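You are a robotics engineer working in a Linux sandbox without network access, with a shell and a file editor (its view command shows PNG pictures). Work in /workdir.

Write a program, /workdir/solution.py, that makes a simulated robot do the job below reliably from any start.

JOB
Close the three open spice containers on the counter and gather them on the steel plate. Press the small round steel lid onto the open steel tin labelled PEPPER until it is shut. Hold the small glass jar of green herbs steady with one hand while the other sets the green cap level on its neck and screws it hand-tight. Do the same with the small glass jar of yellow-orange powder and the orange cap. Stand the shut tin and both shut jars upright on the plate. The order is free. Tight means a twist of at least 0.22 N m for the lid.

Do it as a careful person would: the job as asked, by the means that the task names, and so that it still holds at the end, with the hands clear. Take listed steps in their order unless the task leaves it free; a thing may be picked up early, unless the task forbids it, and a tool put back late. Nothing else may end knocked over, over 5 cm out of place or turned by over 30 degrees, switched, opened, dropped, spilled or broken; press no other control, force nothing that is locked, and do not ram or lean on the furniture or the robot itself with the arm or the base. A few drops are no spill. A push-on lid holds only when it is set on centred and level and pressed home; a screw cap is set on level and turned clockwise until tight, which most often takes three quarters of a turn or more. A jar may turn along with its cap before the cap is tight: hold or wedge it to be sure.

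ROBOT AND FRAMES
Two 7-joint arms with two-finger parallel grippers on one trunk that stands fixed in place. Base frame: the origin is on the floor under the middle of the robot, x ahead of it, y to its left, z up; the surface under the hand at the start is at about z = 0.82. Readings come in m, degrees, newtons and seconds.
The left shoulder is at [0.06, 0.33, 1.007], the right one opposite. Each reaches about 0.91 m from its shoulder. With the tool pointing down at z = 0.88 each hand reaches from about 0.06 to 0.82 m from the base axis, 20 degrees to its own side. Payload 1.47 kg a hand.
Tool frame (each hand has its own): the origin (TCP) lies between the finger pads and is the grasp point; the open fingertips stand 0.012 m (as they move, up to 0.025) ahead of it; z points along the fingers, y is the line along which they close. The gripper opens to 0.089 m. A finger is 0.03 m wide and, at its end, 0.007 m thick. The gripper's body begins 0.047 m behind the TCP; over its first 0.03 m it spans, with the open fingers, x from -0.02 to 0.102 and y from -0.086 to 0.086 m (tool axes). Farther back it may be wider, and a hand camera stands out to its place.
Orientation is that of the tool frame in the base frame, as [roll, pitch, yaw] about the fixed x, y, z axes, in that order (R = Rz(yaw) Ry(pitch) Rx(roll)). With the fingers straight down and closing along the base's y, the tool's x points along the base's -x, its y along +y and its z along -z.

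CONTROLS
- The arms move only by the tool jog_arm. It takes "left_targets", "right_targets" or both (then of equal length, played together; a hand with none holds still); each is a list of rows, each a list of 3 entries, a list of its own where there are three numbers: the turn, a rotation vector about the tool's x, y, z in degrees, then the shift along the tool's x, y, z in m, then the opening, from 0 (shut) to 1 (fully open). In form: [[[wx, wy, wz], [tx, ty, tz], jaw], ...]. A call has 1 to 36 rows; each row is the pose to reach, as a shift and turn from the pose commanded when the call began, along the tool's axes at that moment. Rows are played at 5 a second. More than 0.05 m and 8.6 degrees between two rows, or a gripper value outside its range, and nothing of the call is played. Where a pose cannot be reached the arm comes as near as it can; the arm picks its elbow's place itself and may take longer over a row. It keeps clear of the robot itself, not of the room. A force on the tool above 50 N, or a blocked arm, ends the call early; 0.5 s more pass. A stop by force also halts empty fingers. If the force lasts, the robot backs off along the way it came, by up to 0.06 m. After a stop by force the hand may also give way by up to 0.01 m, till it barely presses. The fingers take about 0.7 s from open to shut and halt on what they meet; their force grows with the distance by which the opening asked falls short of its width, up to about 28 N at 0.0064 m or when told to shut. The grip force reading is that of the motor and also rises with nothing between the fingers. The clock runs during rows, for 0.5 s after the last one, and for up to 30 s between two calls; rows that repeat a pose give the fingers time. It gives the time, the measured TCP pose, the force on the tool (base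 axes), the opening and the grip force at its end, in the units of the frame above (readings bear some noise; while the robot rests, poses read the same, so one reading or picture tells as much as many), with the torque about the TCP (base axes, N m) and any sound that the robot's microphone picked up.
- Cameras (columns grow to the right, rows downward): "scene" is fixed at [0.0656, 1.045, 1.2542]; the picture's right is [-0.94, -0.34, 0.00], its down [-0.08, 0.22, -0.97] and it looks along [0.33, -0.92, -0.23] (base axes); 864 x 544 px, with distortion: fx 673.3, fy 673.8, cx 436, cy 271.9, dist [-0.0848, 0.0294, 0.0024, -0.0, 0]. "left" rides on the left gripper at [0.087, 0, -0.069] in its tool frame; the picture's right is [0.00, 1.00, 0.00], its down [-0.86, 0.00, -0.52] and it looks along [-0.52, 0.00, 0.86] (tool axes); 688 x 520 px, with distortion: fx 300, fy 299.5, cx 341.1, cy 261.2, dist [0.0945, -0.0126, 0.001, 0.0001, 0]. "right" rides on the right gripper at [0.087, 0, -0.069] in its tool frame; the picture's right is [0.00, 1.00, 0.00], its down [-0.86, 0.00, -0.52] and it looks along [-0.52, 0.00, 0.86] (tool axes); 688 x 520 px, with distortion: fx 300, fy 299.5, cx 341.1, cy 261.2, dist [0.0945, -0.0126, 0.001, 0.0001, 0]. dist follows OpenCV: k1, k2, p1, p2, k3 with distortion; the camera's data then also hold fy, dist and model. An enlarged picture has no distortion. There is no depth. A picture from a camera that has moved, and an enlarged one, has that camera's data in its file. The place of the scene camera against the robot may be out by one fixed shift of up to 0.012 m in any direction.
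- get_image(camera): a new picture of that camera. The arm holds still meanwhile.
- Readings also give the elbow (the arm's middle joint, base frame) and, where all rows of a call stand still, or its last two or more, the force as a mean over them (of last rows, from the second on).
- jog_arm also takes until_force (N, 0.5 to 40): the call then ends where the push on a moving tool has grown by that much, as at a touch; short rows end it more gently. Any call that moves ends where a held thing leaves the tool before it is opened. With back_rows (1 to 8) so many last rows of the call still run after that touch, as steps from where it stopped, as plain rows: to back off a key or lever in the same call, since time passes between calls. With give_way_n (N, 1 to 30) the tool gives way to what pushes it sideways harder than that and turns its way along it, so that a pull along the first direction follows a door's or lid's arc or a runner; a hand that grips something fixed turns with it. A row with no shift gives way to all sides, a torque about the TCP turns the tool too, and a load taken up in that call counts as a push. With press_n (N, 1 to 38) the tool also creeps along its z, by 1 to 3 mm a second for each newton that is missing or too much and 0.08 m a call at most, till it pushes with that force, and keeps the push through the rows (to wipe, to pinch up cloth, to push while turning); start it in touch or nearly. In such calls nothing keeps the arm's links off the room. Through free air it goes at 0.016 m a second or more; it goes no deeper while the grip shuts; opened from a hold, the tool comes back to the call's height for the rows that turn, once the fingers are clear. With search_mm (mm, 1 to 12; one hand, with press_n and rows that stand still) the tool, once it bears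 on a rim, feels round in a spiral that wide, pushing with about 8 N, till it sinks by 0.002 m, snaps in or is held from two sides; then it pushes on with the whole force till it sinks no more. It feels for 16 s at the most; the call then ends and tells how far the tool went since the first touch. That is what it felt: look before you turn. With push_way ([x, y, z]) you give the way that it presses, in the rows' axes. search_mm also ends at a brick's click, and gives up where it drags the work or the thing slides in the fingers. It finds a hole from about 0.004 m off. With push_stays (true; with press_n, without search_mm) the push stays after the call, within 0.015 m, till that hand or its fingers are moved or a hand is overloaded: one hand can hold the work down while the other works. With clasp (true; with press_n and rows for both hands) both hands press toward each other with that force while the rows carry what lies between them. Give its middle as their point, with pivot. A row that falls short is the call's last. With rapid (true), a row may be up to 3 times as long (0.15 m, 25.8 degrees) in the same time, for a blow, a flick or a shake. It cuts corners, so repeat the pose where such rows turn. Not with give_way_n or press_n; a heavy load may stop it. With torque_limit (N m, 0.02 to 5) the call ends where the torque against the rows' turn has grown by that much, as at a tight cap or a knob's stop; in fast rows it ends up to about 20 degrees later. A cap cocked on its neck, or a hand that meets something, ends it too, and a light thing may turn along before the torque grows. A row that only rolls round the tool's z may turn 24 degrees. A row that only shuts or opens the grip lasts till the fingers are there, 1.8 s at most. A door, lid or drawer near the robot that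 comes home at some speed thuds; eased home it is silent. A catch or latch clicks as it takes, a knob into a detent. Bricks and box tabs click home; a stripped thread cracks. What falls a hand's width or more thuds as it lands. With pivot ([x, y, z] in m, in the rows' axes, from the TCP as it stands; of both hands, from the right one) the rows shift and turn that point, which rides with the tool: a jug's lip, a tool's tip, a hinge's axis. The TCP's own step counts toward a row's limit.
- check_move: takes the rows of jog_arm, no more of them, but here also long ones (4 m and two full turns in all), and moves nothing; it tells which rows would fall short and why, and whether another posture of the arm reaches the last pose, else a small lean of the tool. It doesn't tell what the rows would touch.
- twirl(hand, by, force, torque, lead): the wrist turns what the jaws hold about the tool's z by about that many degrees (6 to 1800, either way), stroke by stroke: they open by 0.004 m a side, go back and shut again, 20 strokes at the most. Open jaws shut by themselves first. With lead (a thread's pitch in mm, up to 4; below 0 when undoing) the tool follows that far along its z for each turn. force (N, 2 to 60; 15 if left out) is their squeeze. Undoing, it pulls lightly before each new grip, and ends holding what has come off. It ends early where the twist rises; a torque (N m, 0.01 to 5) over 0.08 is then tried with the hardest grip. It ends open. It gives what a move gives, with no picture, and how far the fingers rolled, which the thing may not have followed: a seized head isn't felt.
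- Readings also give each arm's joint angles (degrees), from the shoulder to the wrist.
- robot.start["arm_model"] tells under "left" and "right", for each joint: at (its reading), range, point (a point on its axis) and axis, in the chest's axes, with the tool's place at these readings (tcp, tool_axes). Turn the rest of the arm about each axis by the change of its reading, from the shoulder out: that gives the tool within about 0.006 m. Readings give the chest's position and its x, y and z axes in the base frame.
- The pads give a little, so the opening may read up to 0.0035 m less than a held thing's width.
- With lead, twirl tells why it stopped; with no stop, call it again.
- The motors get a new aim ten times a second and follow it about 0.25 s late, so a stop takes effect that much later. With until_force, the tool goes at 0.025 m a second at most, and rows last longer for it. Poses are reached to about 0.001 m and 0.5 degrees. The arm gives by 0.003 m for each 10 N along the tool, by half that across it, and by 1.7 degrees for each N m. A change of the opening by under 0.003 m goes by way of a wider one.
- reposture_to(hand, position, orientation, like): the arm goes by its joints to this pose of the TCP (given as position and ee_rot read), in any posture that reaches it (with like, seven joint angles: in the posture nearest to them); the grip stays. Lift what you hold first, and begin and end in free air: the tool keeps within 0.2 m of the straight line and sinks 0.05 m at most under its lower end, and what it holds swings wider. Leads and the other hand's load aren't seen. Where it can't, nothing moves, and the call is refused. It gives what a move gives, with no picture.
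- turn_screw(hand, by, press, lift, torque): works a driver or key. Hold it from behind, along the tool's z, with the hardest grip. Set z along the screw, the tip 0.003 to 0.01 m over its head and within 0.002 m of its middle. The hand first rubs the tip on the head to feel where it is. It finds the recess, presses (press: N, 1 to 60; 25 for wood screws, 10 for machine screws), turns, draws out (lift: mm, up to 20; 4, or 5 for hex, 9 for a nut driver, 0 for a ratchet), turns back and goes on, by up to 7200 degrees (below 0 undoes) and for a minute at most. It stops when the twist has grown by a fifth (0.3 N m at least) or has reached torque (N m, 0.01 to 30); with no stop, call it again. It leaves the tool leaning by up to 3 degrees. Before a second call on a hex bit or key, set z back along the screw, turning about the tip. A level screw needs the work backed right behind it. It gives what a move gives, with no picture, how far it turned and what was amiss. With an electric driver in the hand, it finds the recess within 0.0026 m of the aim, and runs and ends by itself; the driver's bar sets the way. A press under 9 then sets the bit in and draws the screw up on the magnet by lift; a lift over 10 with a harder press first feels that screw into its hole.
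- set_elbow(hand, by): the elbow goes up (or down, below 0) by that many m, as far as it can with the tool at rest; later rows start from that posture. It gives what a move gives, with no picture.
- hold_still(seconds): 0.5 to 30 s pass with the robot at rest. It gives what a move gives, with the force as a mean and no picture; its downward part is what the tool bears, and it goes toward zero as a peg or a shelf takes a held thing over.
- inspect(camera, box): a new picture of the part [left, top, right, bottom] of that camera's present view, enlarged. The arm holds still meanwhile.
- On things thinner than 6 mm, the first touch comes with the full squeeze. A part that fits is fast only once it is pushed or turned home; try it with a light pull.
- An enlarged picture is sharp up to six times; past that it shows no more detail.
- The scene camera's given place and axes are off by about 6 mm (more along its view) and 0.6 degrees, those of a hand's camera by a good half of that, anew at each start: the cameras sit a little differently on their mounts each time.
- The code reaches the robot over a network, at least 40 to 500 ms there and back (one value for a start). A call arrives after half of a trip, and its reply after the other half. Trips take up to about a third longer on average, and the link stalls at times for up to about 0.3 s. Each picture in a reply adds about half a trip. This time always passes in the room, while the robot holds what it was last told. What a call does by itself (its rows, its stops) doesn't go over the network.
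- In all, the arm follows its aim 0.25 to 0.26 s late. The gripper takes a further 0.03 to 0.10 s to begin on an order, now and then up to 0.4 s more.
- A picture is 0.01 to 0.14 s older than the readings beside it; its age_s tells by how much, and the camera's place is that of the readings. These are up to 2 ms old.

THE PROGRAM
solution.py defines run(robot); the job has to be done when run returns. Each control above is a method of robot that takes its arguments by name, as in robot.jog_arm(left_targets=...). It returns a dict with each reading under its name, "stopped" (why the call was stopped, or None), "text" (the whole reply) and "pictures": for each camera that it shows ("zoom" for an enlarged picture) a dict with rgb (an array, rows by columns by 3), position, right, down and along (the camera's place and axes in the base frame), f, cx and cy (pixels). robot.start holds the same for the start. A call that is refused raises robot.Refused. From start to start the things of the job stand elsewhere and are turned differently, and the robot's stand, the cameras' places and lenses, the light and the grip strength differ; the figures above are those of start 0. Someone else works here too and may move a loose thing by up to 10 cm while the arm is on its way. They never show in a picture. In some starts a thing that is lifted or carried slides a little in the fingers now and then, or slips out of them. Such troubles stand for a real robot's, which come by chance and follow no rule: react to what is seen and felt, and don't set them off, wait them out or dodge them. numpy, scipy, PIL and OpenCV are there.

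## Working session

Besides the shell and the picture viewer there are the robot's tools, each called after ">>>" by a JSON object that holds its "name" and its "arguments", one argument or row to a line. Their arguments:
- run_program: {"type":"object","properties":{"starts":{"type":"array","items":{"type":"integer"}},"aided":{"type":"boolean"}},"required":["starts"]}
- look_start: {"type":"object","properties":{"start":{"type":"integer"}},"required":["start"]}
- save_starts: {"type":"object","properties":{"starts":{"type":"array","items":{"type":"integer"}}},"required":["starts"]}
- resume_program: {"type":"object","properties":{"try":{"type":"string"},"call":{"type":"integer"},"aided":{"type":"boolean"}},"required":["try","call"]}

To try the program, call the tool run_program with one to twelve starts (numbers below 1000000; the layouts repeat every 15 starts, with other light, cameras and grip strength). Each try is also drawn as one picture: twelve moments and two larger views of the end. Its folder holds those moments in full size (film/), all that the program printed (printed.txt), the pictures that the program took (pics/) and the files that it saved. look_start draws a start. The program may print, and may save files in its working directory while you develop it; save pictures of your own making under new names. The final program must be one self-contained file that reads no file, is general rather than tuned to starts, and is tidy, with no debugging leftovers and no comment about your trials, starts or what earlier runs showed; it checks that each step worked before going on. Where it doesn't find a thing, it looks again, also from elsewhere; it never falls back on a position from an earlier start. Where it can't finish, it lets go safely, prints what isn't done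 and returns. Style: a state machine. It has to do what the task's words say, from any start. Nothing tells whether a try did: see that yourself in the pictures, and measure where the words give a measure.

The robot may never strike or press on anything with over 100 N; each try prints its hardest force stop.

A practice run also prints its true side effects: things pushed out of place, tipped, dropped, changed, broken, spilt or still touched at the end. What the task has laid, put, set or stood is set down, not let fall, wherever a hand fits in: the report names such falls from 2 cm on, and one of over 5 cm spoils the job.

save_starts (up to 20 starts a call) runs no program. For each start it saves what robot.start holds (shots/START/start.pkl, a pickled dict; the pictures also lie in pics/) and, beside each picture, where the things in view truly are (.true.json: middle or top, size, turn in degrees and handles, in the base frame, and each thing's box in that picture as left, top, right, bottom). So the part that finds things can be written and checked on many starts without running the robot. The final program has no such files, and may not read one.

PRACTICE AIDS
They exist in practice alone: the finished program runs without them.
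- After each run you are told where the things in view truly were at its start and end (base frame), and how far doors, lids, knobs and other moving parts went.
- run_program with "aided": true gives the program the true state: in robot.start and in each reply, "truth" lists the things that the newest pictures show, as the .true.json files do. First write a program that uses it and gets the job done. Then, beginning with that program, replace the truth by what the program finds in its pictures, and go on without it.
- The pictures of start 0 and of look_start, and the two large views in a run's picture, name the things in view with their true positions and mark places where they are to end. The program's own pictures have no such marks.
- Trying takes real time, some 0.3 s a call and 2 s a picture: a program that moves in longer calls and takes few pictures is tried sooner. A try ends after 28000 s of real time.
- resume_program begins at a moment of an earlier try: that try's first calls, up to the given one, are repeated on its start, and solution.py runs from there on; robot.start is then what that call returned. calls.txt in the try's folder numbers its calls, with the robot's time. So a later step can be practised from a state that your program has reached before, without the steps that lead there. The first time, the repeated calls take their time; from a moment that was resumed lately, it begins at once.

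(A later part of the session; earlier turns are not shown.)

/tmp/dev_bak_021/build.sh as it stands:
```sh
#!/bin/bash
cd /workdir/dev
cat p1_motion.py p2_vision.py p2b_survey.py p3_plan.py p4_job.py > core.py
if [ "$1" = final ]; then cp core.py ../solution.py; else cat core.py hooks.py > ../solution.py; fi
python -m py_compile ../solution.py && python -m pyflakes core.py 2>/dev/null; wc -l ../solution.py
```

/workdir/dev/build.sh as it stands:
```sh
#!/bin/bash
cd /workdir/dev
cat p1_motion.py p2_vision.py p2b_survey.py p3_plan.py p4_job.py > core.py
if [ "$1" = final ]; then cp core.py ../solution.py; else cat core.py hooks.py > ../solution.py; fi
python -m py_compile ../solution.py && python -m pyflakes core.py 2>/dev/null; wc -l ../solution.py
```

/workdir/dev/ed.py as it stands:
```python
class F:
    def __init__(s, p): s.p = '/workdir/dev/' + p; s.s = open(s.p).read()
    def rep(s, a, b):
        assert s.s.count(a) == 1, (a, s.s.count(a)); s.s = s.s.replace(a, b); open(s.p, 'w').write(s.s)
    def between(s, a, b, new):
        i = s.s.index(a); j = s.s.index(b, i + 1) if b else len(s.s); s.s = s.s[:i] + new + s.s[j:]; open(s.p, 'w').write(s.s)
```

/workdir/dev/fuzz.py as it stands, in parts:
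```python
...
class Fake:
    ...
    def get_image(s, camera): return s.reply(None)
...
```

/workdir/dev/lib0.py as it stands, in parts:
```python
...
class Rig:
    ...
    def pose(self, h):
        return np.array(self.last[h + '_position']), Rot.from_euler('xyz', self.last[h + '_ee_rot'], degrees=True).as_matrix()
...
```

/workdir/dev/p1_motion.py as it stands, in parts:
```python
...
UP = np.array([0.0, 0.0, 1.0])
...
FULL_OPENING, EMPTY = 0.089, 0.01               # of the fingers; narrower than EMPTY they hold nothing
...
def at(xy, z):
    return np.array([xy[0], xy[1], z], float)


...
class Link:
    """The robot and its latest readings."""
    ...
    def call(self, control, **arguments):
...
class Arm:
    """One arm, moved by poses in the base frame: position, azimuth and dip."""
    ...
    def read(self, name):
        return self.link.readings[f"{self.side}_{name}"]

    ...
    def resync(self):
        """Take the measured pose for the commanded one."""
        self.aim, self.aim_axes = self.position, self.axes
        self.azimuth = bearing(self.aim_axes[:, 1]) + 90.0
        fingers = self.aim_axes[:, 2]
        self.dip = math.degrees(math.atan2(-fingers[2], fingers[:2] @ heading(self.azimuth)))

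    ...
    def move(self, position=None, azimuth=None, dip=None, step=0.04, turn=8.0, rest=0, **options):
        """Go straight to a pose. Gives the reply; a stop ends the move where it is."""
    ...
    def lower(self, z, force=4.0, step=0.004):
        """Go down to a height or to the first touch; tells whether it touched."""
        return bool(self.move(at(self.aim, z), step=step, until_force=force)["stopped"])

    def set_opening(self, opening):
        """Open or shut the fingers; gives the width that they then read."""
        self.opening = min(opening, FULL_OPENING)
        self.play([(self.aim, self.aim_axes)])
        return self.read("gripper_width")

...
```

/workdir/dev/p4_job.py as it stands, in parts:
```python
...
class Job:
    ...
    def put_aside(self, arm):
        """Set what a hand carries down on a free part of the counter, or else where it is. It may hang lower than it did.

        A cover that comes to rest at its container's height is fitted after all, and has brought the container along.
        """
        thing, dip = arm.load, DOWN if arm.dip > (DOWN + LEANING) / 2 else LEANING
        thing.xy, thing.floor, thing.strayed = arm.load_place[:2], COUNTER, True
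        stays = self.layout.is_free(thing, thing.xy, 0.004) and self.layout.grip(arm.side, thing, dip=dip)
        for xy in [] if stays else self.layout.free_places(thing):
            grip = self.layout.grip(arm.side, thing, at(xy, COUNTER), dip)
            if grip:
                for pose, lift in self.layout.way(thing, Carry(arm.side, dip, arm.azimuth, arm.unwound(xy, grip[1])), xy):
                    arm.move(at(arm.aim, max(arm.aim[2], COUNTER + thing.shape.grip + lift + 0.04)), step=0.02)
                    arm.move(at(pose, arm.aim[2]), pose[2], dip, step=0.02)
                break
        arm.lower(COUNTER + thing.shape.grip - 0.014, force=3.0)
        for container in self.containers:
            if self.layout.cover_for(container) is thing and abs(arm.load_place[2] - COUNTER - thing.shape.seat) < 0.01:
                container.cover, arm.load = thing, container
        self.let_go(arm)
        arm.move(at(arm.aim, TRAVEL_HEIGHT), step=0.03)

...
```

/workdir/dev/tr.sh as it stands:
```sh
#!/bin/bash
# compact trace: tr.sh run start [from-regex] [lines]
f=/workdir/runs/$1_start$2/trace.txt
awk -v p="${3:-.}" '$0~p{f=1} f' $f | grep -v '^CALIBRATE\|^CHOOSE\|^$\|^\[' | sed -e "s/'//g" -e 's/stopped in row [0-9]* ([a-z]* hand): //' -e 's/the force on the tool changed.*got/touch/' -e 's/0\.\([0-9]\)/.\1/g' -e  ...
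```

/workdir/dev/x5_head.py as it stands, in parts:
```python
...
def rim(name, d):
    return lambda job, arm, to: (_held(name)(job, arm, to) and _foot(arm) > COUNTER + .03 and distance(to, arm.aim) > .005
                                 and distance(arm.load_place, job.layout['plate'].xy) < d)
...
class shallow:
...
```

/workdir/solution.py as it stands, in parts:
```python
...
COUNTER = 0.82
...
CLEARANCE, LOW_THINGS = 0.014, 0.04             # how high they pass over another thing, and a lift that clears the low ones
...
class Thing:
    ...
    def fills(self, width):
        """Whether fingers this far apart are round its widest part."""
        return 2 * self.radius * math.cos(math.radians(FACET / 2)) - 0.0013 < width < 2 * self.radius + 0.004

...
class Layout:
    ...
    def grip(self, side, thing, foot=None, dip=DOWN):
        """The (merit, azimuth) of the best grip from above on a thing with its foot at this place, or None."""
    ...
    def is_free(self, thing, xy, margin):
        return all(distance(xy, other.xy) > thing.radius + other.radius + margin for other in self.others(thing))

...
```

```bash
cd /workdir/dev; ./build.sh final; cmp ../solution.py final_a.py && echo restored; ./tr.sh 028 214 'SCREW' 22 170; sed -n 276,345p ../runs/027_start214/calls.txt | awk '{printf "%s:%.1f:%s ", $1,$2-p,substr($4,1,3); p=$2}'; echo; echo; sed -n 255,300p ../runs/028_start214/calls.txt | awk '{printf "%s:%.1f:%s ", $1,$2-p,substr($4,1,3); p=$2}'
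```

```text
1483 ../solution.py
restored
SCREW call 166 t 242.7 g jar
GATHER call 213 t 306.0 g jar
   measure call 218 l plate/plate xy [.6397 .1408] moved 2.1 rise 1.4 shown .99  ERR [-.3  .8] z .83 tilt 0 yaw -9.0
   measure call 218 l tin/lid xy [.6392 .1766] moved .5 rise -1.9 shown .83  ERR [.2 .6] z .861 tilt 0 yaw -165.0
   measure call 223 l g jar/g cap xy [.4339 .0123] moved .8 rise -6.9 shown 1.00  ERR [-.1  .3] z .87 tilt 0 yaw -49.0
   way g jar l dip 90 az -40>-60 lifts 0 0 0 34 34 34 34 0 (.0s)
   place check plate 3/.51 128/.30 104/.26
     call 247 l [.6774, .1075, .8967] F [-.9, .6, .2] w .0423 touch 
SURVEY call 249 t 355.8 g jar
   identify {plate: [.639, .14], g jar: [.679, .108, .824], o jar: [.401, -.337], tin: [.639, .177, .824], o cap: [.528, -.119]} True
SIGHT call 258 t 368.1 o jar
   measure call 261 r o jar/o jar xy [ .3997 -.345 ] moved 8.7 rise .3 shown .93  ERR [-.3 -0. ] z .87 tilt 0 yaw -115.0
FETCH call 261 t 371.5 o jar
   measure call 264 r o cap/o cap xy [ .5298 -.1207] moved 2.9 rise -.6 shown .98  ERR [-.2 -.7] z .829 tilt 0 yaw -9.0
   way o cap r dip 90 az 24>-58 lifts 0 0 0 111 114 114 (.0s)
HOLD call 281 t 399.7 o jar
   place check o jar 8/.80 8/.57 23/.25
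SET_CAP call 287 t 415.3 o jar
     call 289 r [.4019, -.3473, .948] F [-.2, -.6, .6] w .0393 touch 
     call 290 r [.3999, -.3455, .9362] F [.1, -.9, 1.6] w .0393 it sank and bears again, or is held from two sides [the right tool went since the first touch: [-.0029, .0
SCREW call 290 t 424.7 o jar
GATHER call 334 t 485.6 o jar
276:375.7:jog 277:1.2:jog 278:1.0:jog 279:3.4:jog 280:1.5:jog 281:1.0:jog 282:2.4:jog 283:2.1:jog 284:0.8:jog 285:0.8:jog 286:0.8:jog 287:1.0:jog 288:1.2:jog 289:0.8:jog 290:1.0:jog 291:0.8:jog 292:0.7:jog 293:3.1:jog 294:1.2:jog 295:1.0:jog 296:1.0:jog 297:2.5:rep 298:1.8:jog 299:1.5:rep 300:0.8:jog 301:2.1:rep 302:1.6:jog 303:0.1:get 304:0.2:get 305:3.5:rep 306:0.8:jog 307:1.6:jog 308:1.0:jog 309:1.0:jog 310:0.0:ins 311:1.4:jog 312:2.0:jog 313:1.0:jog 314:1.0:jog 315:0.1:ins 316:1.1:jog 317:1.3:jog 318:3.4:jog 319:1.7:jog 320:1.0:jog 321:2.5:jog 322:1.0:jog 323:0.9:jog 324:2.4:jog 325:2.4:jog 326:2.0:jog 327:0.9:jog 328:0.1:get 329:1.2:jog 330:2.2:jog 331:1.0:jog 332:1.3:jog 333:1.1:jog 334:2.2:rep 335:1.0:jog 336:1.5:rep 337:0.8:jog 338:0.1:get 339:0.2:get 340:4.6:rep 341:1.5:jog 342:1.2:jog 343:2.4:jog 344:0.1:ins 345:1.1:jog 

255:362.3:get 256:0.2:get 257:4.0:rep 258:1.6:jog 259:1.0:jog 260:2.4:jog 261:0.0:ins 262:1.5:jog 263:3.0:jog 264:0.1:ins 265:1.1:jog 266:0.8:jog 267:5.2:jog 268:0.9:jog 269:1.8:jog 270:0.8:jog 271:1.2:jog 272:1.1:jog 273:1.2:jog 274:1.2:jog 275:1.2:jog 276:1.2:jog 277:1.8:jog 278:1.2:jog 279:0.8:jog 280:1.2:jog 281:0.9:jog 282:0.8:jog 283:3.1:rep 284:0.0:get 285:6.2:jog 286:3.8:jog 287:1.7:jog 288:0.9:jog 289:2.4:jog 290:6.1:jog 291:1.2:jog 292:1.0:jog 293:1.7:jog 294:1.1:jog 295:1.2:jog 296:1.5:jog 297:1.2:jog 298:1.2:jog 299:1.2:jog 300:1.2:jog 
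```

```bash
cd /workdir/runs/027_start214; sed -n 208,300p calls.txt | awk '{printf "%s:%.1f:%s ", $1,$2-p,substr($4,1,3); p=$2}'; echo; echo;  sed -n 213,250p ../028_start214/calls.txt | awk '{printf "%s:%.1f:%s ", $1,$2-p,substr($4,1,3); p=$2}'
```

```text
208:293.6:jog 209:1.2:jog 210:1.2:jog 211:1.2:jog 212:1.2:jog 213:1.2:jog 214:1.0:jog 215:1.0:jog 216:1.0:jog 217:1.2:jog 218:1.4:jog 219:1.4:jog 220:0.7:jog 221:3.2:rep 222:0.8:jog 223:1.1:jog 224:3.9:rep 225:1.0:jog 226:2.9:jog 227:0.1:ins 228:1.5:jog 229:1.8:jog 230:1.0:jog 231:0.9:jog 232:0.1:ins 233:1.1:jog 234:1.2:jog 235:1.0:jog 236:0.8:jog 237:3.4:jog 238:1.0:jog 239:0.8:jog 240:1.7:jog 241:1.0:jog 242:1.2:jog 243:1.2:jog 244:1.2:jog 245:1.2:jog 246:0.8:jog 247:1.2:jog 248:1.0:jog 249:1.9:jog 250:1.3:jog 251:0.8:jog 252:0.8:jog 253:0.8:jog 254:1.2:jog 255:1.0:jog 256:0.8:jog 257:0.8:jog 258:0.8:jog 259:0.8:jog 260:1.1:jog 261:1.7:rep 262:1.4:jog 263:1.4:rep 264:0.8:jog 265:1.4:rep 266:0.8:jog 267:0.1:get 268:0.2:get 269:3.8:rep 270:0.8:jog 271:1.5:jog 272:0.1:ins 273:1.3:jog 274:1.8:jog 275:0.0:ins 276:1.1:jog 277:1.2:jog 278:1.0:jog 279:3.4:jog 280:1.5:jog 281:1.0:jog 282:2.4:jog 283:2.1:jog 284:0.8:jog 285:0.8:jog 286:0.8:jog 287:1.0:jog 288:1.2:jog 289:0.8:jog 290:1.0:jog 291:0.8:jog 292:0.7:jog 293:3.1:jog 294:1.2:jog 295:1.0:jog 296:1.0:jog 297:2.5:rep 298:1.8:jog 299:1.5:rep 300:0.8:jog 

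213:306.0:jog 214:1.1:jog 215:3.8:rep 216:1.0:jog 217:2.9:jog 218:0.1:ins 219:1.4:jog 220:1.8:jog 221:1.0:jog 222:1.0:jog 223:0.1:ins 224:1.1:jog 225:1.2:jog 226:3.4:jog 227:1.7:jog 228:0.8:jog 229:1.2:jog 230:1.2:jog 231:1.1:jog 232:1.2:jog 233:0.8:jog 234:1.2:jog 235:1.0:jog 236:2.1:jog 237:2.0:jog 238:1.0:jog 239:2.4:jog 240:1.0:jog 241:0.8:jog 242:2.0:jog 243:2.0:jog 244:0.8:jog 245:0.0:get 246:1.2:jog 247:2.1:jog 248:1.0:jog 249:1.3:jog 250:1.0:jog 
```

```bash
cd /workdir; cat > dev/probe.py <<'E'
def run(robot):
    s = robot.start
    print({k: s.get(k) for k in ("time_s", "stopped", "left_position", "left_ee_rot", "left_force", "left_ft_torque", "left_gripper_width")})
    r = robot.get_image(camera="left")
    for t in r.get("truth", []):
        if t["name"] in ("spice jar", "steel dinner plate"): print(t["name"], t["centre"], t.get("tilt"), t.get("yaw"))
    r = robot.hold_still(seconds=1)
    print(r["left_force"], r["left_ft_torque"])
E
cp dev/probe.py solution.py
```

```text
(no output)
```

>>> {"name": "resume_program", "arguments": {
  "try": "027_start214",
  "call": 250,
  "aided": true
}}

```text
start 214: the program ran to its end; ended at 351 s after 2 calls; force stops 0; side effects: spice jar is still touched; picture: runs/029_start214/film.png
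truly, at the start (base frame, m): pepper tin middle [0.585, 0.344, 0.857], turned -148.0 degrees; steel dinner plate middle [0.64, 0.14, 0.83], turned -90.0 degrees; spice jar middle [0.434, 0.013, 0.87], turned -50.0 degrees; spice jar middle [0.4, -0.345, 0.87], turned -115.0 degrees; lid middle [0.53, -0.12, 0.829], turned -90.0 degrees; pepper tin lid middle [0.45, 0.32, 0.827], turned -90.0 degrees; lid middle [0.5, 0.08, 0.829], turned -90.0 degrees; onion middle [0.53, -0.43, 0.859], turned -90.0 degrees
truly, at the end (base frame, m): pepper tin middle [0.64, 0.177, 0.861], turned -164.0 degrees; steel dinner plate middle [0.64, 0.14, 0.83], turned -90.0 degrees; spice jar middle [0.573, 0.054, 0.89], turned -72.0 degrees; spice jar middle [0.4, -0.345, 0.87], turned -115.0 degrees; lid middle [0.573, 0.054, 0.934], turned -67.0 degrees; pepper tin lid middle [0.64, 0.177, 0.895], turned -74.0 degrees; lid middle [0.53, -0.12, 0.829], turned -90.0 degrees; right burner knob middle [0.766, 0.159, 0.873], turned to 0.0 degrees (shut 0.0, open 180.0); milk pan middle [0.75, -0.24, 0.869], turned -110.0 degrees; ginger root middle [0.46, -0.49, 0.834], turned -10.0 degrees; onion middle [0.53, -0.43, 0.859], turned -90.0 degrees; garlic bulb middle [0.56, -0.5, 0.846], turned -50.0 degrees; right burner head middle [0.943, 0.129, 0.914], turned -90.0 degrees; right pan support middle [0.943, 0.129, 0.919], turned -90.0 degrees; gas lighter middle [0.905, 0.311, 0.915], turned -94.0 degrees; gas stove middle [0.924, 0.303, 0.867], turned -90.0 degrees
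truly, parts that move: right burner knob turns from 0 (shut) to 180 (open) degrees: 0 at the start, 0 to 0 on the way, 0 at the end; lighter button slides from 0 (shut) to 14 (open) mm: -0 at the start, -0 to -0 on the way, -0 at the end; left burner knob turns from 0 (shut) to 180 (open) degrees: 0 at the start, 0 to 0 on the way, 0 at the end; right pot cupboard door turns from 0 (shut) to 108 (open) degrees: 0 at the start, 0 to 0 on the way, 0 at the end; left store cupboard door turns from 0 (shut) to 108 (open) degrees: 0 at the start, 0 to 0 on the way, 0 at the end
{'time_s': 348.6, 'stopped': "stopped in row 1 (left hand): the force on the tool changed by as much as was asked; the commanded pose now lies on the row's line, as far along as the tool got", 'left_position': [0.5743, 0.0528, 0.9281], 'left_ee_rot': [179.8, 0.2, -56.7], 'left_force': [0.0, 0.0, 0.1], 'left_ft_torque': [0.04, 0.05, -0.02], 'left_gripper_width': 0.0415}
steel dinner plate [0.64, 0.14, 0.83] 0 -90.0
spice jar [0.573, 0.054, 0.89] 0 -72.0
spice jar [0.4, -0.345, 0.87] 0 -115.0
[0.6, -0.1, -0.7] [0.01, -0.01, -0.01]
```

>>> {"name": "resume_program", "arguments": {
  "try": "027_start214",
  "call": 283,
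  "aided": true
}}

```text
start 214: the program ran to its end; ended at 392 s after 2 calls; force stops 0; side effects: spice jar tipped; spice jar was dropped, not set down; spice jar was let fall 6 cm into its place; picture: runs/030_start214/film.png
truly, at the start (base frame, m): pepper tin middle [0.585, 0.344, 0.857], turned -148.0 degrees; steel dinner plate middle [0.64, 0.14, 0.83], turned -90.0 degrees; spice jar middle [0.434, 0.013, 0.87], turned -50.0 degrees; spice jar middle [0.4, -0.345, 0.87], turned -115.0 degrees; lid middle [0.53, -0.12, 0.829], turned -90.0 degrees; pepper tin lid middle [0.45, 0.32, 0.827], turned -90.0 degrees; lid middle [0.5, 0.08, 0.829], turned -90.0 degrees; onion middle [0.53, -0.43, 0.859], turned -90.0 degrees
truly, at the end (base frame, m): pepper tin middle [0.64, 0.177, 0.861], turned -164.0 degrees; steel dinner plate middle [0.64, 0.14, 0.83], turned -90.0 degrees; spice jar middle [0.431, 0.386, 0.842], turned 32.0 degrees; spice jar middle [0.4, -0.345, 0.87], turned -115.0 degrees; pepper tin lid middle [0.64, 0.177, 0.895], turned -74.0 degrees; right burner knob middle [0.766, 0.159, 0.873], turned to 0.0 degrees (shut 0.0, open 180.0); lid middle [0.53, -0.12, 0.829], turned -90.0 degrees; right burner head middle [0.943, 0.129, 0.914], turned -90.0 degrees; right pan support middle [0.943, 0.129, 0.919], turned -90.0 degrees; milk pan middle [0.75, -0.24, 0.869], turned -110.0 degrees; lid middle [0.455, 0.349, 0.842], turned 32.0 degrees; ginger root middle [0.46, -0.49, 0.834], turned -10.0 degrees; gas lighter middle [0.905, 0.311, 0.915], turned -94.0 degrees; onion middle [0.53, -0.43, 0.859], turned -90.0 degrees; garlic bulb middle [0.56, -0.5, 0.846], turned -50.0 degrees; gas stove middle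 [0.924, 0.303, 0.867], turned -90.0 degrees
truly, parts that move: right burner knob turns from 0 (shut) to 180 (open) degrees: 0 at the start, 0 to 0 on the way, 0 at the end; left burner knob turns from 0 (shut) to 180 (open) degrees: 0 at the start, 0 to 0 on the way, 0 at the end
{'time_s': 389.9, 'stopped': None, 'left_position': [0.6292, 0.0797, 0.9286], 'left_ee_rot': [179.9, -0.2, -56.5], 'left_force': [0.3, -0.2, -0.1], 'left_ft_torque': [0.02, 0.03, -0.02], 'left_gripper_width': 0.0}
steel dinner plate [0.64, 0.14, 0.83] 0 -90.0
spice jar [0.431, 0.386, 0.842] 90 32.0
spice jar [0.4, -0.345, 0.87] 0 -115.0
[0.5, -0.2, -0.3] [-0.01, 0.0, -0.01]
```

```bash
cd /workdir/dev; ./build.sh final; cmp ../solution.py final_a.py && echo restored
```

```text
1483 ../solution.py
restored
```

```bash
cd /workdir; ls runs/030_start214/film runs/030_start214/pics | tr '\n' ' '; cat runs/030_start214/calls.txt | tail -3; cat dev/x5_head.py; cat dev/plans2.py dev/mkx5.py
```

```text
runs/030_start214/film: 00_347s.png 01_347s.png 02_370s.png 03_370s.png 04_370s.png 05_370s.png 06_390s.png 07_390s.png 08_390s.png 09_390s.png 10_392s.png 11_392s.png  runs/030_start214/pics: 327_left.json 327_left.png 283 389.9 s jog_arm
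284 390.0 s get_image
285 391.7 s hold_still


# ---- fault injection (dev only)
MOST_TROUBLES = 10
def _slip(job, arm):
    w, o = arm.read('gripper_width'), arm.opening
    arm.opening = min(w + 0.008, FULL_OPENING); _play(arm, [(arm.aim, arm.aim_axes)])
    arm.opening = o; _play(arm, [(arm.aim, arm.aim_axes)])
    _p('  ** SLIP', arm.load.name, 'at', arm.position, 'w', w, '->', arm.read('gripper_width'), 'call', _N[0])
def _held(name): return lambda job, arm, to: arm.load is not None and arm.load.name == name and arm.opening == 0.0
def _foot(arm): return arm.load_place[2]
def low(name):
    return lambda job, arm, to: _held(name)(job, arm, to) and COUNTER + .008 < _foot(arm) < COUNTER + .05 and distance(to, arm.aim) > .015
def high(name, d=.2):
    return lambda job, arm, to: _held(name)(job, arm, to) and _foot(arm) > job.container.top + .008 and distance(to, arm.aim) > .01 and distance(arm.aim, job.container.xy) < d
def over(name):
    return lambda job, arm, to: (_held(name)(job, arm, to) and distance(arm.load_place, job.container.xy) < .012
                                 and job.container.top < _foot(arm) < job.container.top + .022 and to[2] < arm.aim[2] - .005)
def waiting(name):
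    return (lambda job, arm, to: _STATE[0] == 'hold' and arm.side == 'left' and arm.dip < 45 and _held(name)(job, job.arms['right'], to),
            lambda job, arm: _slip(job, job.arms['right']))
def rim(name, d):
    return lambda job, arm, to: (_held(name)(job, arm, to) and _foot(arm) > COUNTER + .03 and distance(to, arm.aim) > .005
                                 and distance(arm.load_place, job.layout['plate'].xy) < d)
def nudge(state, container, name, d, angle, loaded=None):
    def when(job, arm, to):
        if name == 'plate' and to is not None: return False
        return _STATE[0] == state and job.container is not None and job.container.name == container and (loaded is None or (arm.load is not None) == loaded)
    def act(job, arm):
        t = job.layout[name]
        for a in range(angle, angle + 360, 30):
            xy = t.xy + d * heading(a)
            if name == 'plate' or (job.layout.is_free(t, xy, .01) and job.layout.outside(xy) < .02): break
        job.layout.place(t, xy, t.floor); _p('  ** NUDGE', name, 'believed at', xy.round(3), 'call', _N[0])
    return when, act
class shallow:
    def __init__(self, name, d): self.name, self.d = name, d
    def __call__(self, job, arm, to): return False
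_pick, _transport = Job.pick, Job.transport; _SH = [None]
def _pick2(self, arm, thing):
    _pick(self, arm, thing)
    for fault in list(_PENDING):
        if isinstance(fault, shallow) and fault.name == thing.name and _STATE[0] in ('fetch', 'gather'):
            _PENDING.remove(fault); foot = arm.load_foot
            arm.set_opening(thing.opening); arm.go(arm.aim - fault.d * arm.aim_axes[:, 2], rest=1); w = arm.set_opening(0.0)
            _SH[0] = fault.d; _p('  ** SLIP (shallow grip)', thing.name, fault.d, w); break
def _transport2(self, arm, xy, azimuth):
    global HOP
    old, way = HOP, Layout.way
    if _SH[0]:
        d, _SH[0] = _SH[0], None
        def way2(s, *a):
            global HOP
            legs = way(s, *a); HOP = (d + .006, d + .008); return [(p, l and max(l, d + .006)) for p, l in legs]
        Layout.way = way2
    try: _transport(self, arm, xy, azimuth)
    finally: HOP, Layout.way = old, way
Job.pick, Job.transport = _pick2, _transport2
_STATE = ['']; _PENDING = []
def _wrap_state2(name):
    f = getattr(Job, name)
    def g(self):
        _STATE[0] = name
        if name in ('sight', 'gauge', 'fetch', 'press'):
            for fault in list(_PENDING):
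                if isinstance(fault, tuple) and fault[0](self, self.worker, self.worker.aim): _PENDING.remove(fault); fault[1](self, None)
        return f(self)
    setattr(Job, name, g)
for _s in State:
    if _s is not State.DONE: _wrap_state2(_s.name.lower())
_lap = Job.look_at_plate
def _lap2(self):
    _lap(self)
    for fault in list(_PENDING):
        if isinstance(fault, tuple) and fault[0](self, self.arms['left'], None): _PENDING.remove(fault); fault[1](self, None)
Job.look_at_plate = _lap2
_play = Arm.play
def _play2(self, poses, **options):
    for fault in list(_PENDING):
        when, act = fault if isinstance(fault, tuple) else (fault, _slip)
        if _STATE[0] != 'recover' and when(_JOB[0], self, poses[-1][0]):
            _PENDING.remove(fault); act(_JOB[0], self); break
    return _play(self, poses, **options)
Arm.play = _play2
def _main(job):
    key = min(_KEYS, key=lambda s: np.linalg.norm(np.array(_KEYS[s]) - job.link.readings['left_position']))
    _PENDING.extend(_PLANS[key]); _p('PLAN', key)
    job.run(); _p('UNUSED', len(_PENDING))
_PLANS = {
 110: [shallow('lid', .005), shallow('green cap', .005), shallow('orange cap', .010), shallow('orange jar', .012)],
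 111: [shallow('lid', .009), shallow('green cap', .009), shallow('green jar', .018), shallow('orange cap', .003)],
 112: [shallow('lid', .007), shallow('tin', .012), shallow('green cap', .012), shallow('orange jar', .022)],
 113: [over('lid'), shallow('tin', .018), shallow('green cap', .007), shallow('orange cap', .008)],
 114: [over('lid'), shallow('green jar', .015), over('orange cap')],
 115: [shallow('lid', .010), over('green cap'), shallow('orange jar', .016)],
}
_KEYS = {s: _KEYS[s] for s in _PLANS}
import pickle, sys
keys = {s: list(pickle.load(open(f'/workdir/shots/{s}/start.pkl', 'rb'))['left_position']) for s in range(100, 120)}
open('/workdir/solution.py', 'a').write(open('/workdir/dev/x5_head.py').read() + f'_KEYS = {keys}\n' + open(sys.argv[1]).read())
```

View /workdir/runs/030_start214/film.png

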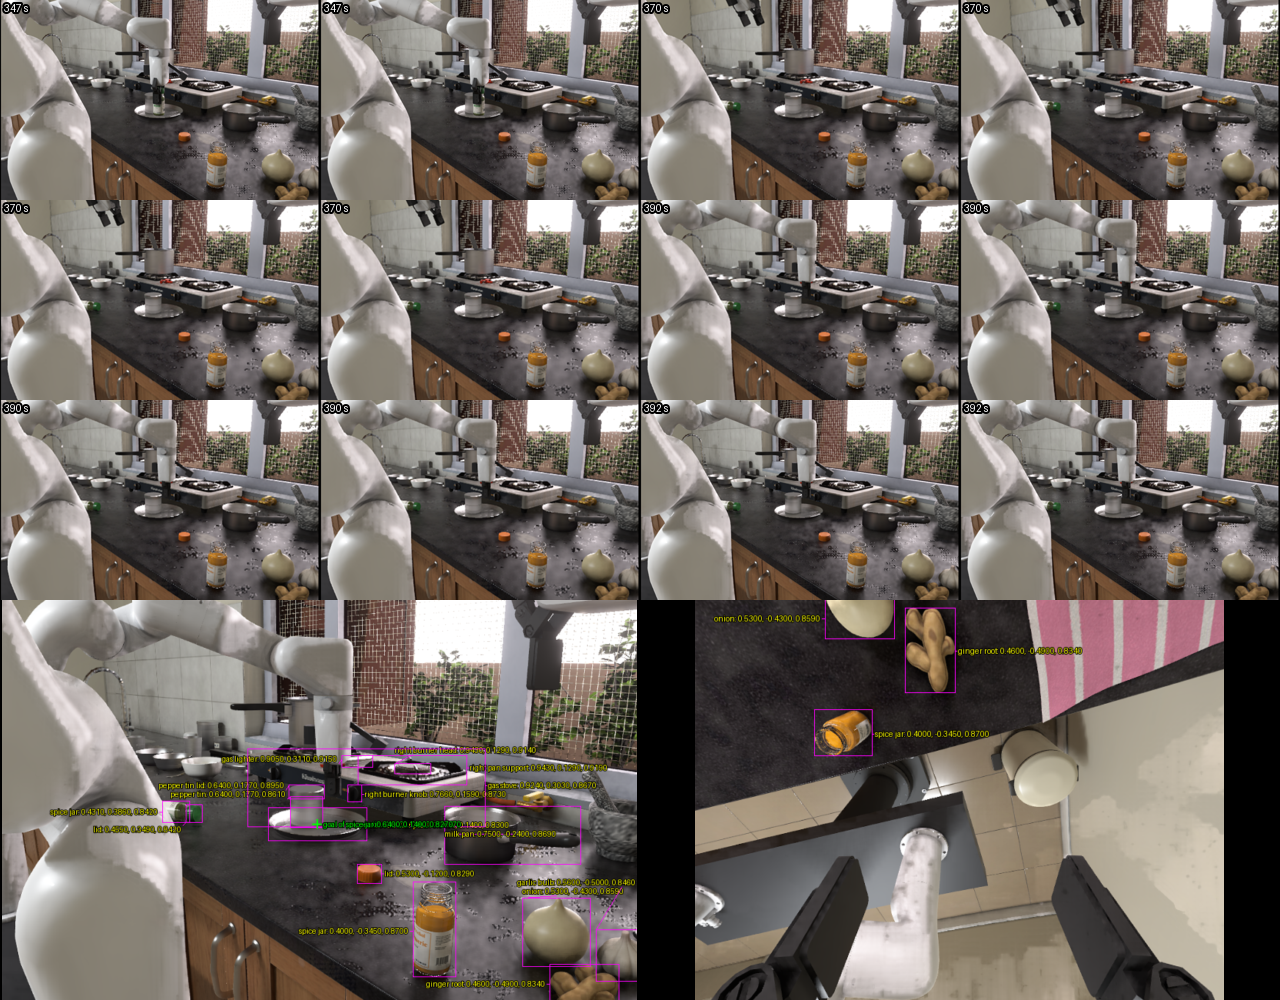

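```bash
cd /workdir/dev; cat p1_motion.py > ../solution.py; cat >> ../solution.py <<'E'


def run(robot):
    link = Link(robot); arm = Arm(link, "left"); arm.opening = 0.0
    def jar():
        r = link.call("get_image", camera="left")
        t = [t for t in r["truth"] if t["name"] == "spice jar" and t["centre"][1] > -0.3]
        return (np.array(t[0]["centre"]), t[0].get("tilt")) if t else (None, 99)
    arm.move(arm.aim + 0.012 * UP)
    arm.move(at((0.54, 0.012), arm.aim[2]), step=0.02)
    arm.move(at((0.48, 0.05), arm.aim[2]), step=0.02)
    print("aside", arm.lower(0.88, force=3.0), arm.position, arm.read("gripper_width"), jar())
    arm.set_opening(0.061)
    for h, step in [(0.026, 0.005), (0.026, 0.02), (0.034, 0.005), (0.034, 0.02), (0.042, 0.005), (0.042, 0.005), (0.042, 0.02), (0.05, 0.005), (0.05, 0.02), (0.06, 0.005), (0.06, 0.02)]:
        arm.move(at(arm.aim, 0.975))
        c, tilt = jar()
        if tilt > 5: print("down", c); return
        arm.move(at(c, 0.975), rest=1); arm.move(at(c, 0.893), step=0.01, rest=1); w = arm.set_opening(0.0)
        arm.move(at(c, 0.893 + h), step=0.01)
        d = np.array([0.48, 0.05]) - c[:2] + 1e-4; d = at(d / np.linalg.norm(d), 0)
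        n = 4 if step > 0.01 else 7
        rows = [[[0, 0, 0], (arm.aim_axes.T @ (d * step * min(k, n))).tolist(), 0.0 if k < 2 else 0.062 / FULL_OPENING] for k in range(1, 9)]
        link.call("jog_arm", left_targets=rows); arm.opening = 0.062; arm.resync()
        c2, tilt = jar()
        print(h, step, w, None if c2 is None else (c2 - c).round(3), "hand", (arm.position - c).round(3), "tilt", tilt)
E
```

```text
(no output)
```

>>> {"name": "resume_program", "arguments": {
  "try": "027_start214",
  "call": 250,
  "aided": true
}}

```text
start 214: the program ran to its end; ended at 396 s after 40 calls; force stops 0; side effects: spice jar tipped; picture: runs/031_start214/film.png
truly, at the start (base frame, m): pepper tin middle [0.585, 0.344, 0.857], turned -148.0 degrees; steel dinner plate middle [0.64, 0.14, 0.83], turned -90.0 degrees; spice jar middle [0.434, 0.013, 0.87], turned -50.0 degrees; spice jar middle [0.4, -0.345, 0.87], turned -115.0 degrees; lid middle [0.53, -0.12, 0.829], turned -90.0 degrees; pepper tin lid middle [0.45, 0.32, 0.827], turned -90.0 degrees; lid middle [0.5, 0.08, 0.829], turned -90.0 degrees; onion middle [0.53, -0.43, 0.859], turned -90.0 degrees
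truly, at the end (base frame, m): pepper tin middle [0.64, 0.177, 0.861], turned -164.0 degrees; steel dinner plate middle [0.64, 0.14, 0.83], turned -90.0 degrees; spice jar middle [0.453, -0.007, 0.842], turned -28.0 degrees; spice jar middle [0.4, -0.345, 0.87], turned -115.0 degrees; lid middle [0.432, -0.046, 0.842], turned -28.0 degrees; lid middle [0.53, -0.12, 0.829], turned -90.0 degrees; pepper tin lid middle [0.64, 0.177, 0.895], turned -74.0 degrees; ginger root middle [0.46, -0.49, 0.834], turned -10.0 degrees; onion middle [0.53, -0.43, 0.859], turned -90.0 degrees; right burner knob middle [0.766, 0.159, 0.873], turned to 0.0 degrees (shut 0.0, open 180.0); garlic bulb middle [0.56, -0.5, 0.846], turned -50.0 degrees; milk pan middle [0.75, -0.24, 0.869], turned -110.0 degrees; dish cloth middle [0.501, -0.771, 0.821], its own corners [[0.325, -0.635, 0.821], [0.365, -0.936, 0.821], [0.667, -0.902, 0.821], [0.627, -0.602, 0.821]], 100% lying open
truly, parts that move: right burner knob turns from 0 (shut) to 180 (open) degrees: 0 at the start, 0 to 0 on the way, 0 at the end; left store cupboard door turns from 0 (shut) to 108 (open) degrees: 0 at the start, 0 to 0 on the way, 0 at the end; left burner knob turns from 0 (shut) to 180 (open) degrees: 0 at the start, 0 to 0 on the way, 0 at the end
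aside True [0.4804 0.0491 0.9086] 0.0415 (array([0.479, 0.051, 0.87 ]), 1)
0.026 0.005 0.0417 [ 0.    -0.004  0.   ] hand [ 0.003 -0.035  0.049] tilt 0
0.026 0.02 0.0416 [0.007 0.026 0.   ] hand [0.004 0.08  0.049] tilt 0
0.034 0.005 0.0417 [-0.006 -0.012  0.002] hand [-0.012 -0.034  0.056] tilt 9
0.034 0.02 0.0415 [-0.032 -0.077 -0.028] hand [-0.019 -0.077  0.057] tilt 90
down [ 0.453 -0.007  0.842]
```

```bash
cd /workdir/dev; cp ../solution.py x6.py; ./build.sh final; cmp ../solution.py final_a.py && echo restored
```

```text
1483 ../solution.py
restored
```

```bash
cd /workdir/dev; export PYTHONPATH=$PYTHONPATH:/workdir/dev; python - <<'E'
from ed import F
j=F('p4_job.py')
j.rep('''        """Set what a hand carries down on a free part of the counter, or else where it is. It may hang lower than it did.

        A cover that comes to rest at its container's height is fitted after all, and has brought the container along.
        """''','''        """Set what a hand carries down on a free part of the counter, or else where it is.

        It may hang lower than it did, and may yet fall, so it goes slowly and only as high as its grip calls for.
        A cover that comes to rest at its container's height is fitted after all, and has brought the container along.
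        """''')
j.rep('''        stays = self.layout.is_free(thing, thing.xy, 0.004) and self.layout.grip(arm.side, thing, dip=dip)
''','''        base = COUNTER + thing.shape.grip + (0.012 if thing.fills(arm.read("gripper_width")) else 0.04)
        stays = self.layout.is_free(thing, thing.xy, 0.004) and self.layout.grip(arm.side, thing, dip=dip)
''')
j.rep('''                    arm.move(at(arm.aim, max(arm.aim[2], COUNTER + thing.shape.grip + lift + 0.04)), step=0.02)
                    arm.move(at(pose, arm.aim[2]), pose[2], dip, step=0.02)''','''                    arm.move(at(arm.aim, max(arm.aim[2], base + max(lift, CLEARANCE))), step=0.01)
                    arm.move(at(pose, arm.aim[2]), pose[2], dip, step=0.005)''')
E
cat > plans3.py <<'E'
def sag(name, d):
    """let the thing slide by about d while it is over the plate's rim"""
    return shallow(name, d)
_PLANS = {
 116: [shallow('tin', .017), shallow('green jar', .015), shallow('orange jar', .019)],
 117: [shallow('lid', .009), shallow('green jar', .017), rim('orange jar', .10)],
 118: [shallow('tin', .015), rim('green jar', .125), shallow('orange jar', .016)],
 119: [rim('tin', .125), shallow('green cap', .011), shallow('green jar', .020), rim('orange jar', .07)],
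 100: [shallow('tin', .020), shallow('green jar', .016), shallow('orange cap', .012), shallow('orange jar', .018)],
 101: [rim('tin', .09), rim('green jar', .11), shallow('orange jar', .015)],
}
_KEYS = {s: _KEYS[s] for s in _PLANS}
E
./build.sh; python mkx5.py plans3.py; python -m py_compile ../solution.py
```

```text
1578 ../solution.py
```

>>> {"name": "run_program", "arguments": {
  "starts": [116,117,118,119,100,101],
  "aided": true
}}

```text
start 116: the program ran to its end; ended at 785 s after 505 calls; force stops 0; side effects: none; picture: runs/032_start116/film.png
truly, at the start (base frame, m): pepper tin middle [0.475, -0.13, 0.857], turned -151.0 degrees; steel dinner plate middle [0.69, 0.04, 0.83], turned -90.0 degrees; spice jar middle [0.413, 0.065, 0.87], turned -9.0 degrees; spice jar middle [0.514, -0.391, 0.87], turned -147.0 degrees; pepper tin lid middle [0.5, 0.22, 0.827], turned -90.0 degrees; lid middle [0.55, -0.02, 0.829], turned -90.0 degrees; lid middle [0.58, -0.22, 0.829], turned -90.0 degrees
truly, at the end (base frame, m): pepper tin middle [0.693, 0.079, 0.861], turned -144.0 degrees; steel dinner plate middle [0.693, 0.042, 0.83], turned -91.0 degrees; spice jar middle [0.733, 0.005, 0.874], turned -36.0 degrees; spice jar middle [0.657, 0.013, 0.874], turned -95.0 degrees; ginger root middle [0.51, -0.59, 0.834], turned -10.0 degrees; onion middle [0.58, -0.53, 0.859], turned -90.0 degrees; garlic bulb middle [0.61, -0.6, 0.846], turned -50.0 degrees
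truly, parts that move: right burner knob turns from 0 (shut) to 180 (open) degrees: 0 at the start, 0 to 0 on the way, 0 at the end; lighter button slides from 0 (shut) to 14 (open) mm: -0 at the start, -0 to -0 on the way, -0 at the end; left burner knob turns from 0 (shut) to 180 (open) degrees: 0 at the start, 0 to 0 on the way, 0 at the end; left store cupboard door turns from 0 (shut) to 108 (open) degrees: 0 at the start, 0 to 0 on the way, 0 at the end; kitchen scale tare button slides from 0 (shut) to 2 (open) mm: -0 at the start, -0 to -0 on the way, -0 at the end; top right drawer unit drawer slides from 0 (shut) to 475 (open) mm: 0 at the start, 0 to 0 on the way, 0 at the end
GATHER: the right hand was stopped in row 3 (right hand): the force on the tool changed by as much as was asked; the commanded pose now lies on the row's line, as far along as the tool got
GATHER: the orange jar has slipped
troubles 2

start 117: the program ran to its end; ended at 1149 s after 650 calls; force stops 0; side effects: none; picture: runs/032_start117/film.png
truly, at the start (base frame, m): pepper tin middle [0.423, 0.089, 0.857], turned -114.0 degrees; steel dinner plate middle [0.64, 0.04, 0.83], turned -90.0 degrees; spice jar middle [0.554, -0.145, 0.87], turned -97.0 degrees; spice jar middle [0.422, -0.174, 0.87], turned 155.0 degrees; pepper tin lid middle [0.45, 0.22, 0.827], turned -90.0 degrees; lid middle [0.5, -0.02, 0.829], turned -90.0 degrees; lid middle [0.53, -0.22, 0.829], turned -90.0 degrees
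truly, at the end (base frame, m): pepper tin middle [0.638, 0.076, 0.861], turned -151.0 degrees; steel dinner plate middle [0.64, 0.04, 0.83], turned -90.0 degrees; spice jar middle [0.677, 0.009, 0.874], turned -144.0 degrees; spice jar middle [0.602, 0.01, 0.874], turned -162.0 degrees; onion middle [0.53, -0.53, 0.859], turned -90.0 degrees; ginger root middle [0.46, -0.59, 0.834], turned -10.0 degrees
truly, parts that move: right burner knob turns from 0 (shut) to 180 (open) degrees: 0 at the start, 0 to 0 on the way, 0 at the end; lighter button slides from 0 (shut) to 14 (open) mm: -0 at the start, -0 to -0 on the way, -0 at the end; left burner knob turns from 0 (shut) to 180 (open) degrees: 0 at the start, 0 to 0 on the way, 0 at the end; left store cupboard door turns from 0 (shut) to 108 (open) degrees: 0 at the start, 0 to 0 on the way, 0 at the end; gas cock turns from 0 (shut) to 90 (open) degrees: 90 at the start, 90 to 90 on the way, 90 at the end; right store cupboard door turns from 0 (shut) to 108 (open) degrees: 0 at the start, 0 to 0 on the way, 0 at the end
GATHER: the left hand was stopped in row 3 (left hand): the force on the tool changed by as much as was asked; the commanded pose now lies on the row's line, as far along as the tool got
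GATHER: the orange jar has slipped
GATHER: the plate is not where it was seen
GATHER: the plate is not where it was seen
troubles 4

start 118: the program ran to its end; ended at 918 s after 512 calls; force stops 0; side effects: none; picture: runs/032_start118/film.png
truly, at the start (base frame, m): pepper tin middle [0.582, 0.083, 0.857], turned -34.0 degrees; steel dinner plate middle [0.638, 0.274, 0.83], turned 1.0 degrees; spice jar middle [0.379, 0.101, 0.87], turned 21.0 degrees; spice jar middle [0.353, -0.188, 0.87], turned -176.0 degrees; pepper tin lid middle [0.45, 0.32, 0.827], turned -90.0 degrees; lid middle [0.5, 0.08, 0.829], turned -90.0 degrees; lid middle [0.53, -0.12, 0.829], turned -90.0 degrees
truly, at the end (base frame, m): pepper tin middle [0.638, 0.311, 0.861], turned 10.0 degrees; steel dinner plate middle [0.638, 0.274, 0.83], turned 1.0 degrees; spice jar middle [0.675, 0.244, 0.874], turned -6.0 degrees; spice jar middle [0.601, 0.242, 0.874], turned -108.0 degrees; ginger root middle [0.46, -0.49, 0.834], turned -10.0 degrees; onion middle [0.53, -0.43, 0.859], turned -90.0 degrees; garlic bulb middle [0.56, -0.5, 0.846], turned -50.0 degrees; pepper tin lid middle [0.638, 0.311, 0.895], turned -50.0 degrees; lid middle [0.601, 0.242, 0.919], turned -3.0 degrees; kitchen scale tare button middle [0.644, -0.625, 0.839], slid to -0.0 (shut 0.0, open 0.002); dish cloth middle [0.501, -0.771, 0.821], its own corners [[0.325, -0.635, 0.821], [0.365, -0.936, 0.821], [0.667, -0.901, 0.821], [0.627, -0.601, 0.821]], 100% lying open
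truly, parts that move: right burner knob turns from 0 (shut) to 180 (open) degrees: 0 at the start, 0 to 0 on the way, 0 at the end; kitchen scale tare button slides from 0 (shut) to 2 (open) mm: -0 at the start, -0 to -0 on the way, -0 at the end; lighter button slides from 0 (shut) to 14 (open) mm: -0 at the start, -0 to -0 on the way, -0 at the end; left burner knob turns from 0 (shut) to 180 (open) degrees: 0 at the start, 0 to 0 on the way, 0 at the end
GATHER: the green jar has slid down in the fingers
GATHER: the left hand was stopped in row 2 (left hand): the force on the tool changed by as much as was asked; the commanded pose now lies on the row's line, as far along as the tool got
troubles 2

start 119: the program ran to its end; ended at 984 s after 611 calls; force stops 0; side effects: none; picture: runs/032_start119/film.png
truly, at the start (base frame, m): pepper tin middle [0.559, 0.31, 0.857], turned -81.0 degrees; steel dinner plate middle [0.64, 0.14, 0.83], turned -90.0 degrees; spice jar middle [0.433, 0.01, 0.87], turned -103.0 degrees; spice jar middle [0.43, -0.139, 0.87], turned -36.0 degrees; pepper tin lid middle [0.45, 0.32, 0.827], turned -90.0 degrees; lid middle [0.5, 0.08, 0.829], turned -90.0 degrees; lid middle [0.53, -0.12, 0.829], turned -90.0 degrees; right burner knob middle [0.766, 0.159, 0.873], turned to 0.0 degrees (shut 0.0, open 180.0)
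truly, at the end (base frame, m): pepper tin middle [0.674, 0.157, 0.861], turned -142.0 degrees; steel dinner plate middle [0.64, 0.14, 0.83], turned -90.0 degrees; spice jar middle [0.631, 0.091, 0.874], turned -5.0 degrees; spice jar middle [0.597, 0.158, 0.874], turned -32.0 degrees; ginger root middle [0.46, -0.49, 0.834], turned -10.0 degrees; onion middle [0.53, -0.43, 0.859], turned -90.0 degrees; garlic bulb middle [0.56, -0.5, 0.846], turned -50.0 degrees; kitchen scale tare button middle [0.644, -0.625, 0.839], slid to -0.0 (shut 0.0, open 0.002); dish cloth middle [0.501, -0.771, 0.821], its own corners [[0.325, -0.635, 0.821], [0.365, -0.936, 0.821], [0.667, -0.902, 0.821], [0.627, -0.602, 0.821]], 100% lying open
truly, parts that move: right burner knob turns from 0 (shut) to 180 (open) degrees: 0 at the start, 0 to 0 on the way, 0 at the end; kitchen scale tare button slides from 0 (shut) to 2 (open) mm: -0 at the start, -0 to -0 on the way, -0 at the end; lighter button slides from 0 (shut) to 14 (open) mm: -0 at the start, -0 to -0 on the way, -0 at the end; left burner knob turns from 0 (shut) to 180 (open) degrees: 0 at the start, 0 to 0 on the way, 0 at the end; left store cupboard door turns from 0 (shut) to 108 (open) degrees: 0 at the start, 0 to 0 on the way, 0 at the end; right pot cupboard door turns from 0 (shut) to 108 (open) degrees: 0 at the start, 0 to 0 on the way, 0 at the end; right store cupboard door turns from 0 (shut) to 108 (open) degrees: 0 at the start, 0 to 0 on the way, 0 at the end
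GATHER: the tin has slipped
GATHER: the green jar has slipped
GATHER: the orange jar has slipped
GATHER: the plate is not where it was seen
troubles 4

start 100: the program ran to its end; ended at 1792 s after 1063 calls; force stops 0; side effects: thali was pushed out of place; picture: runs/032_start100/film.png
truly, at the start (base frame, m): pepper tin middle [0.511, 0.119, 0.857], turned 79.0 degrees; steel dinner plate middle [0.69, 0.09, 0.83], turned -90.0 degrees; spice jar middle [0.541, -0.068, 0.87], turned 32.0 degrees; spice jar middle [0.444, -0.314, 0.87], turned -70.0 degrees; lid middle [0.55, 0.03, 0.829], turned -90.0 degrees; pepper tin lid middle [0.5, 0.27, 0.827], turned -90.0 degrees; lid middle [0.58, -0.17, 0.829], turned -90.0 degrees
truly, at the end (base frame, m): pepper tin middle [0.644, 0.183, 0.857], turned 91.0 degrees; steel dinner plate middle [0.783, 0.064, 0.83], turned -100.0 degrees; spice jar middle [0.757, 0.022, 0.874], turned 48.0 degrees; spice jar middle [0.733, 0.072, 0.874], turned -92.0 degrees; ginger root middle [0.51, -0.54, 0.834], turned -10.0 degrees; onion middle [0.58, -0.48, 0.859], turned -90.0 degrees
truly, parts that move: right burner knob turns from 0 (shut) to 180 (open) degrees: 0 at the start, 0 to 0 on the way, 0 at the end; lighter button slides from 0 (shut) to 14 (open) mm: -0 at the start, -0 to -0 on the way, -0 at the end; left burner knob turns from 0 (shut) to 180 (open) degrees: 0 at the start, 0 to 0 on the way, 0 at the end; left store cupboard door turns from 0 (shut) to 108 (open) degrees: 0 at the start, 0 to 0 on the way, 0 at the end; right pot cupboard door turns from 0 (shut) to 108 (open) degrees: 0 at the start, 0 to 0 on the way, 0 at the end; right store cupboard door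 turns from 0 (shut) to 108 (open) degrees: 0 at the start, 0 to 0 on the way, 0 at the end; kitchen scale tare button slides from 0 (shut) to 2 (open) mm: -0 at the start, -0 to -0 on the way, -0 at the end
GATHER: the left hand was stopped in row 1 (left hand): the force on the tool changed by as much as was asked; the commanded pose now lies on the row's line, as far along as the tool got
GATHER: the left hand was stopped in row 3 (left hand): the force on the tool changed by as much as was asked; the commanded pose now lies on the row's line, as far along as the tool got
GATHER: the left hand was stopped in row 1 (left hand): the force on the tool changed by as much as was asked; the commanded pose now lies on the row's line, as far along as the tool got
GATHER: the left hand was stopped in row 1 (left hand): the force on the tool changed by as much as was asked; the commanded pose now lies on the row's line, as far along as the tool got
GATHER: the left hand was stopped in row 3 (left hand): the force on the tool changed by as much as was asked; the commanded pose now lies on the row's line, as far along as the tool got
GATHER: the left hand was stopped in row 3 (left hand): the force on the tool changed by as much as was asked; the commanded pose now lies on the row's line, as far along as the tool got
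Not done: the tin is not on the plate.
troubles 6

start 101: the program ran to its end; ended at 964 s after 525 calls; force stops 0; side effects: none; picture: runs/032_start101/film.png
truly, at the start (base frame, m): pepper tin middle [0.475, -0.13, 0.857], turned -151.0 degrees; steel dinner plate middle [0.69, 0.04, 0.83], turned -90.0 degrees; spice jar middle [0.413, 0.065, 0.87], turned -9.0 degrees; spice jar middle [0.514, -0.391, 0.87], turned -147.0 degrees; pepper tin lid middle [0.5, 0.22, 0.827], turned -90.0 degrees; lid middle [0.55, -0.02, 0.829], turned -90.0 degrees; lid middle [0.58, -0.22, 0.829], turned -90.0 degrees
truly, at the end (base frame, m): pepper tin middle [0.692, 0.077, 0.861], turned -143.0 degrees; steel dinner plate middle [0.69, 0.04, 0.83], turned -90.0 degrees; spice jar middle [0.729, 0.007, 0.874], turned -39.0 degrees; spice jar middle [0.66, 0.014, 0.874], turned -98.0 degrees; ginger root middle [0.51, -0.59, 0.834], turned -10.0 degrees; onion middle [0.58, -0.53, 0.859], turned -90.0 degrees; garlic bulb middle [0.61, -0.6, 0.846], turned -50.0 degrees
truly, parts that move: right burner knob turns from 0 (shut) to 180 (open) degrees: 0 at the start, 0 to 0 on the way, 0 at the end; lighter button slides from 0 (shut) to 14 (open) mm: -0 at the start, -0 to -0 on the way, -0 at the end; left store cupboard door turns from 0 (shut) to 108 (open) degrees: 0 at the start, 0 to 0 on the way, 0 at the end; kitchen scale tare button slides from 0 (shut) to 2 (open) mm: -0 at the start, -0 to -0 on the way, -0 at the end
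GATHER: the tin has slipped
GATHER: the left hand was stopped in row 2 (left hand): the force on the tool changed by as much as was asked; the commanded pose now lies on the row's line, as far along as the tool got
troubles 2
```

```bash
cd /workdir/dev; ./build.sh final
```

```text
1485 ../solution.py
```

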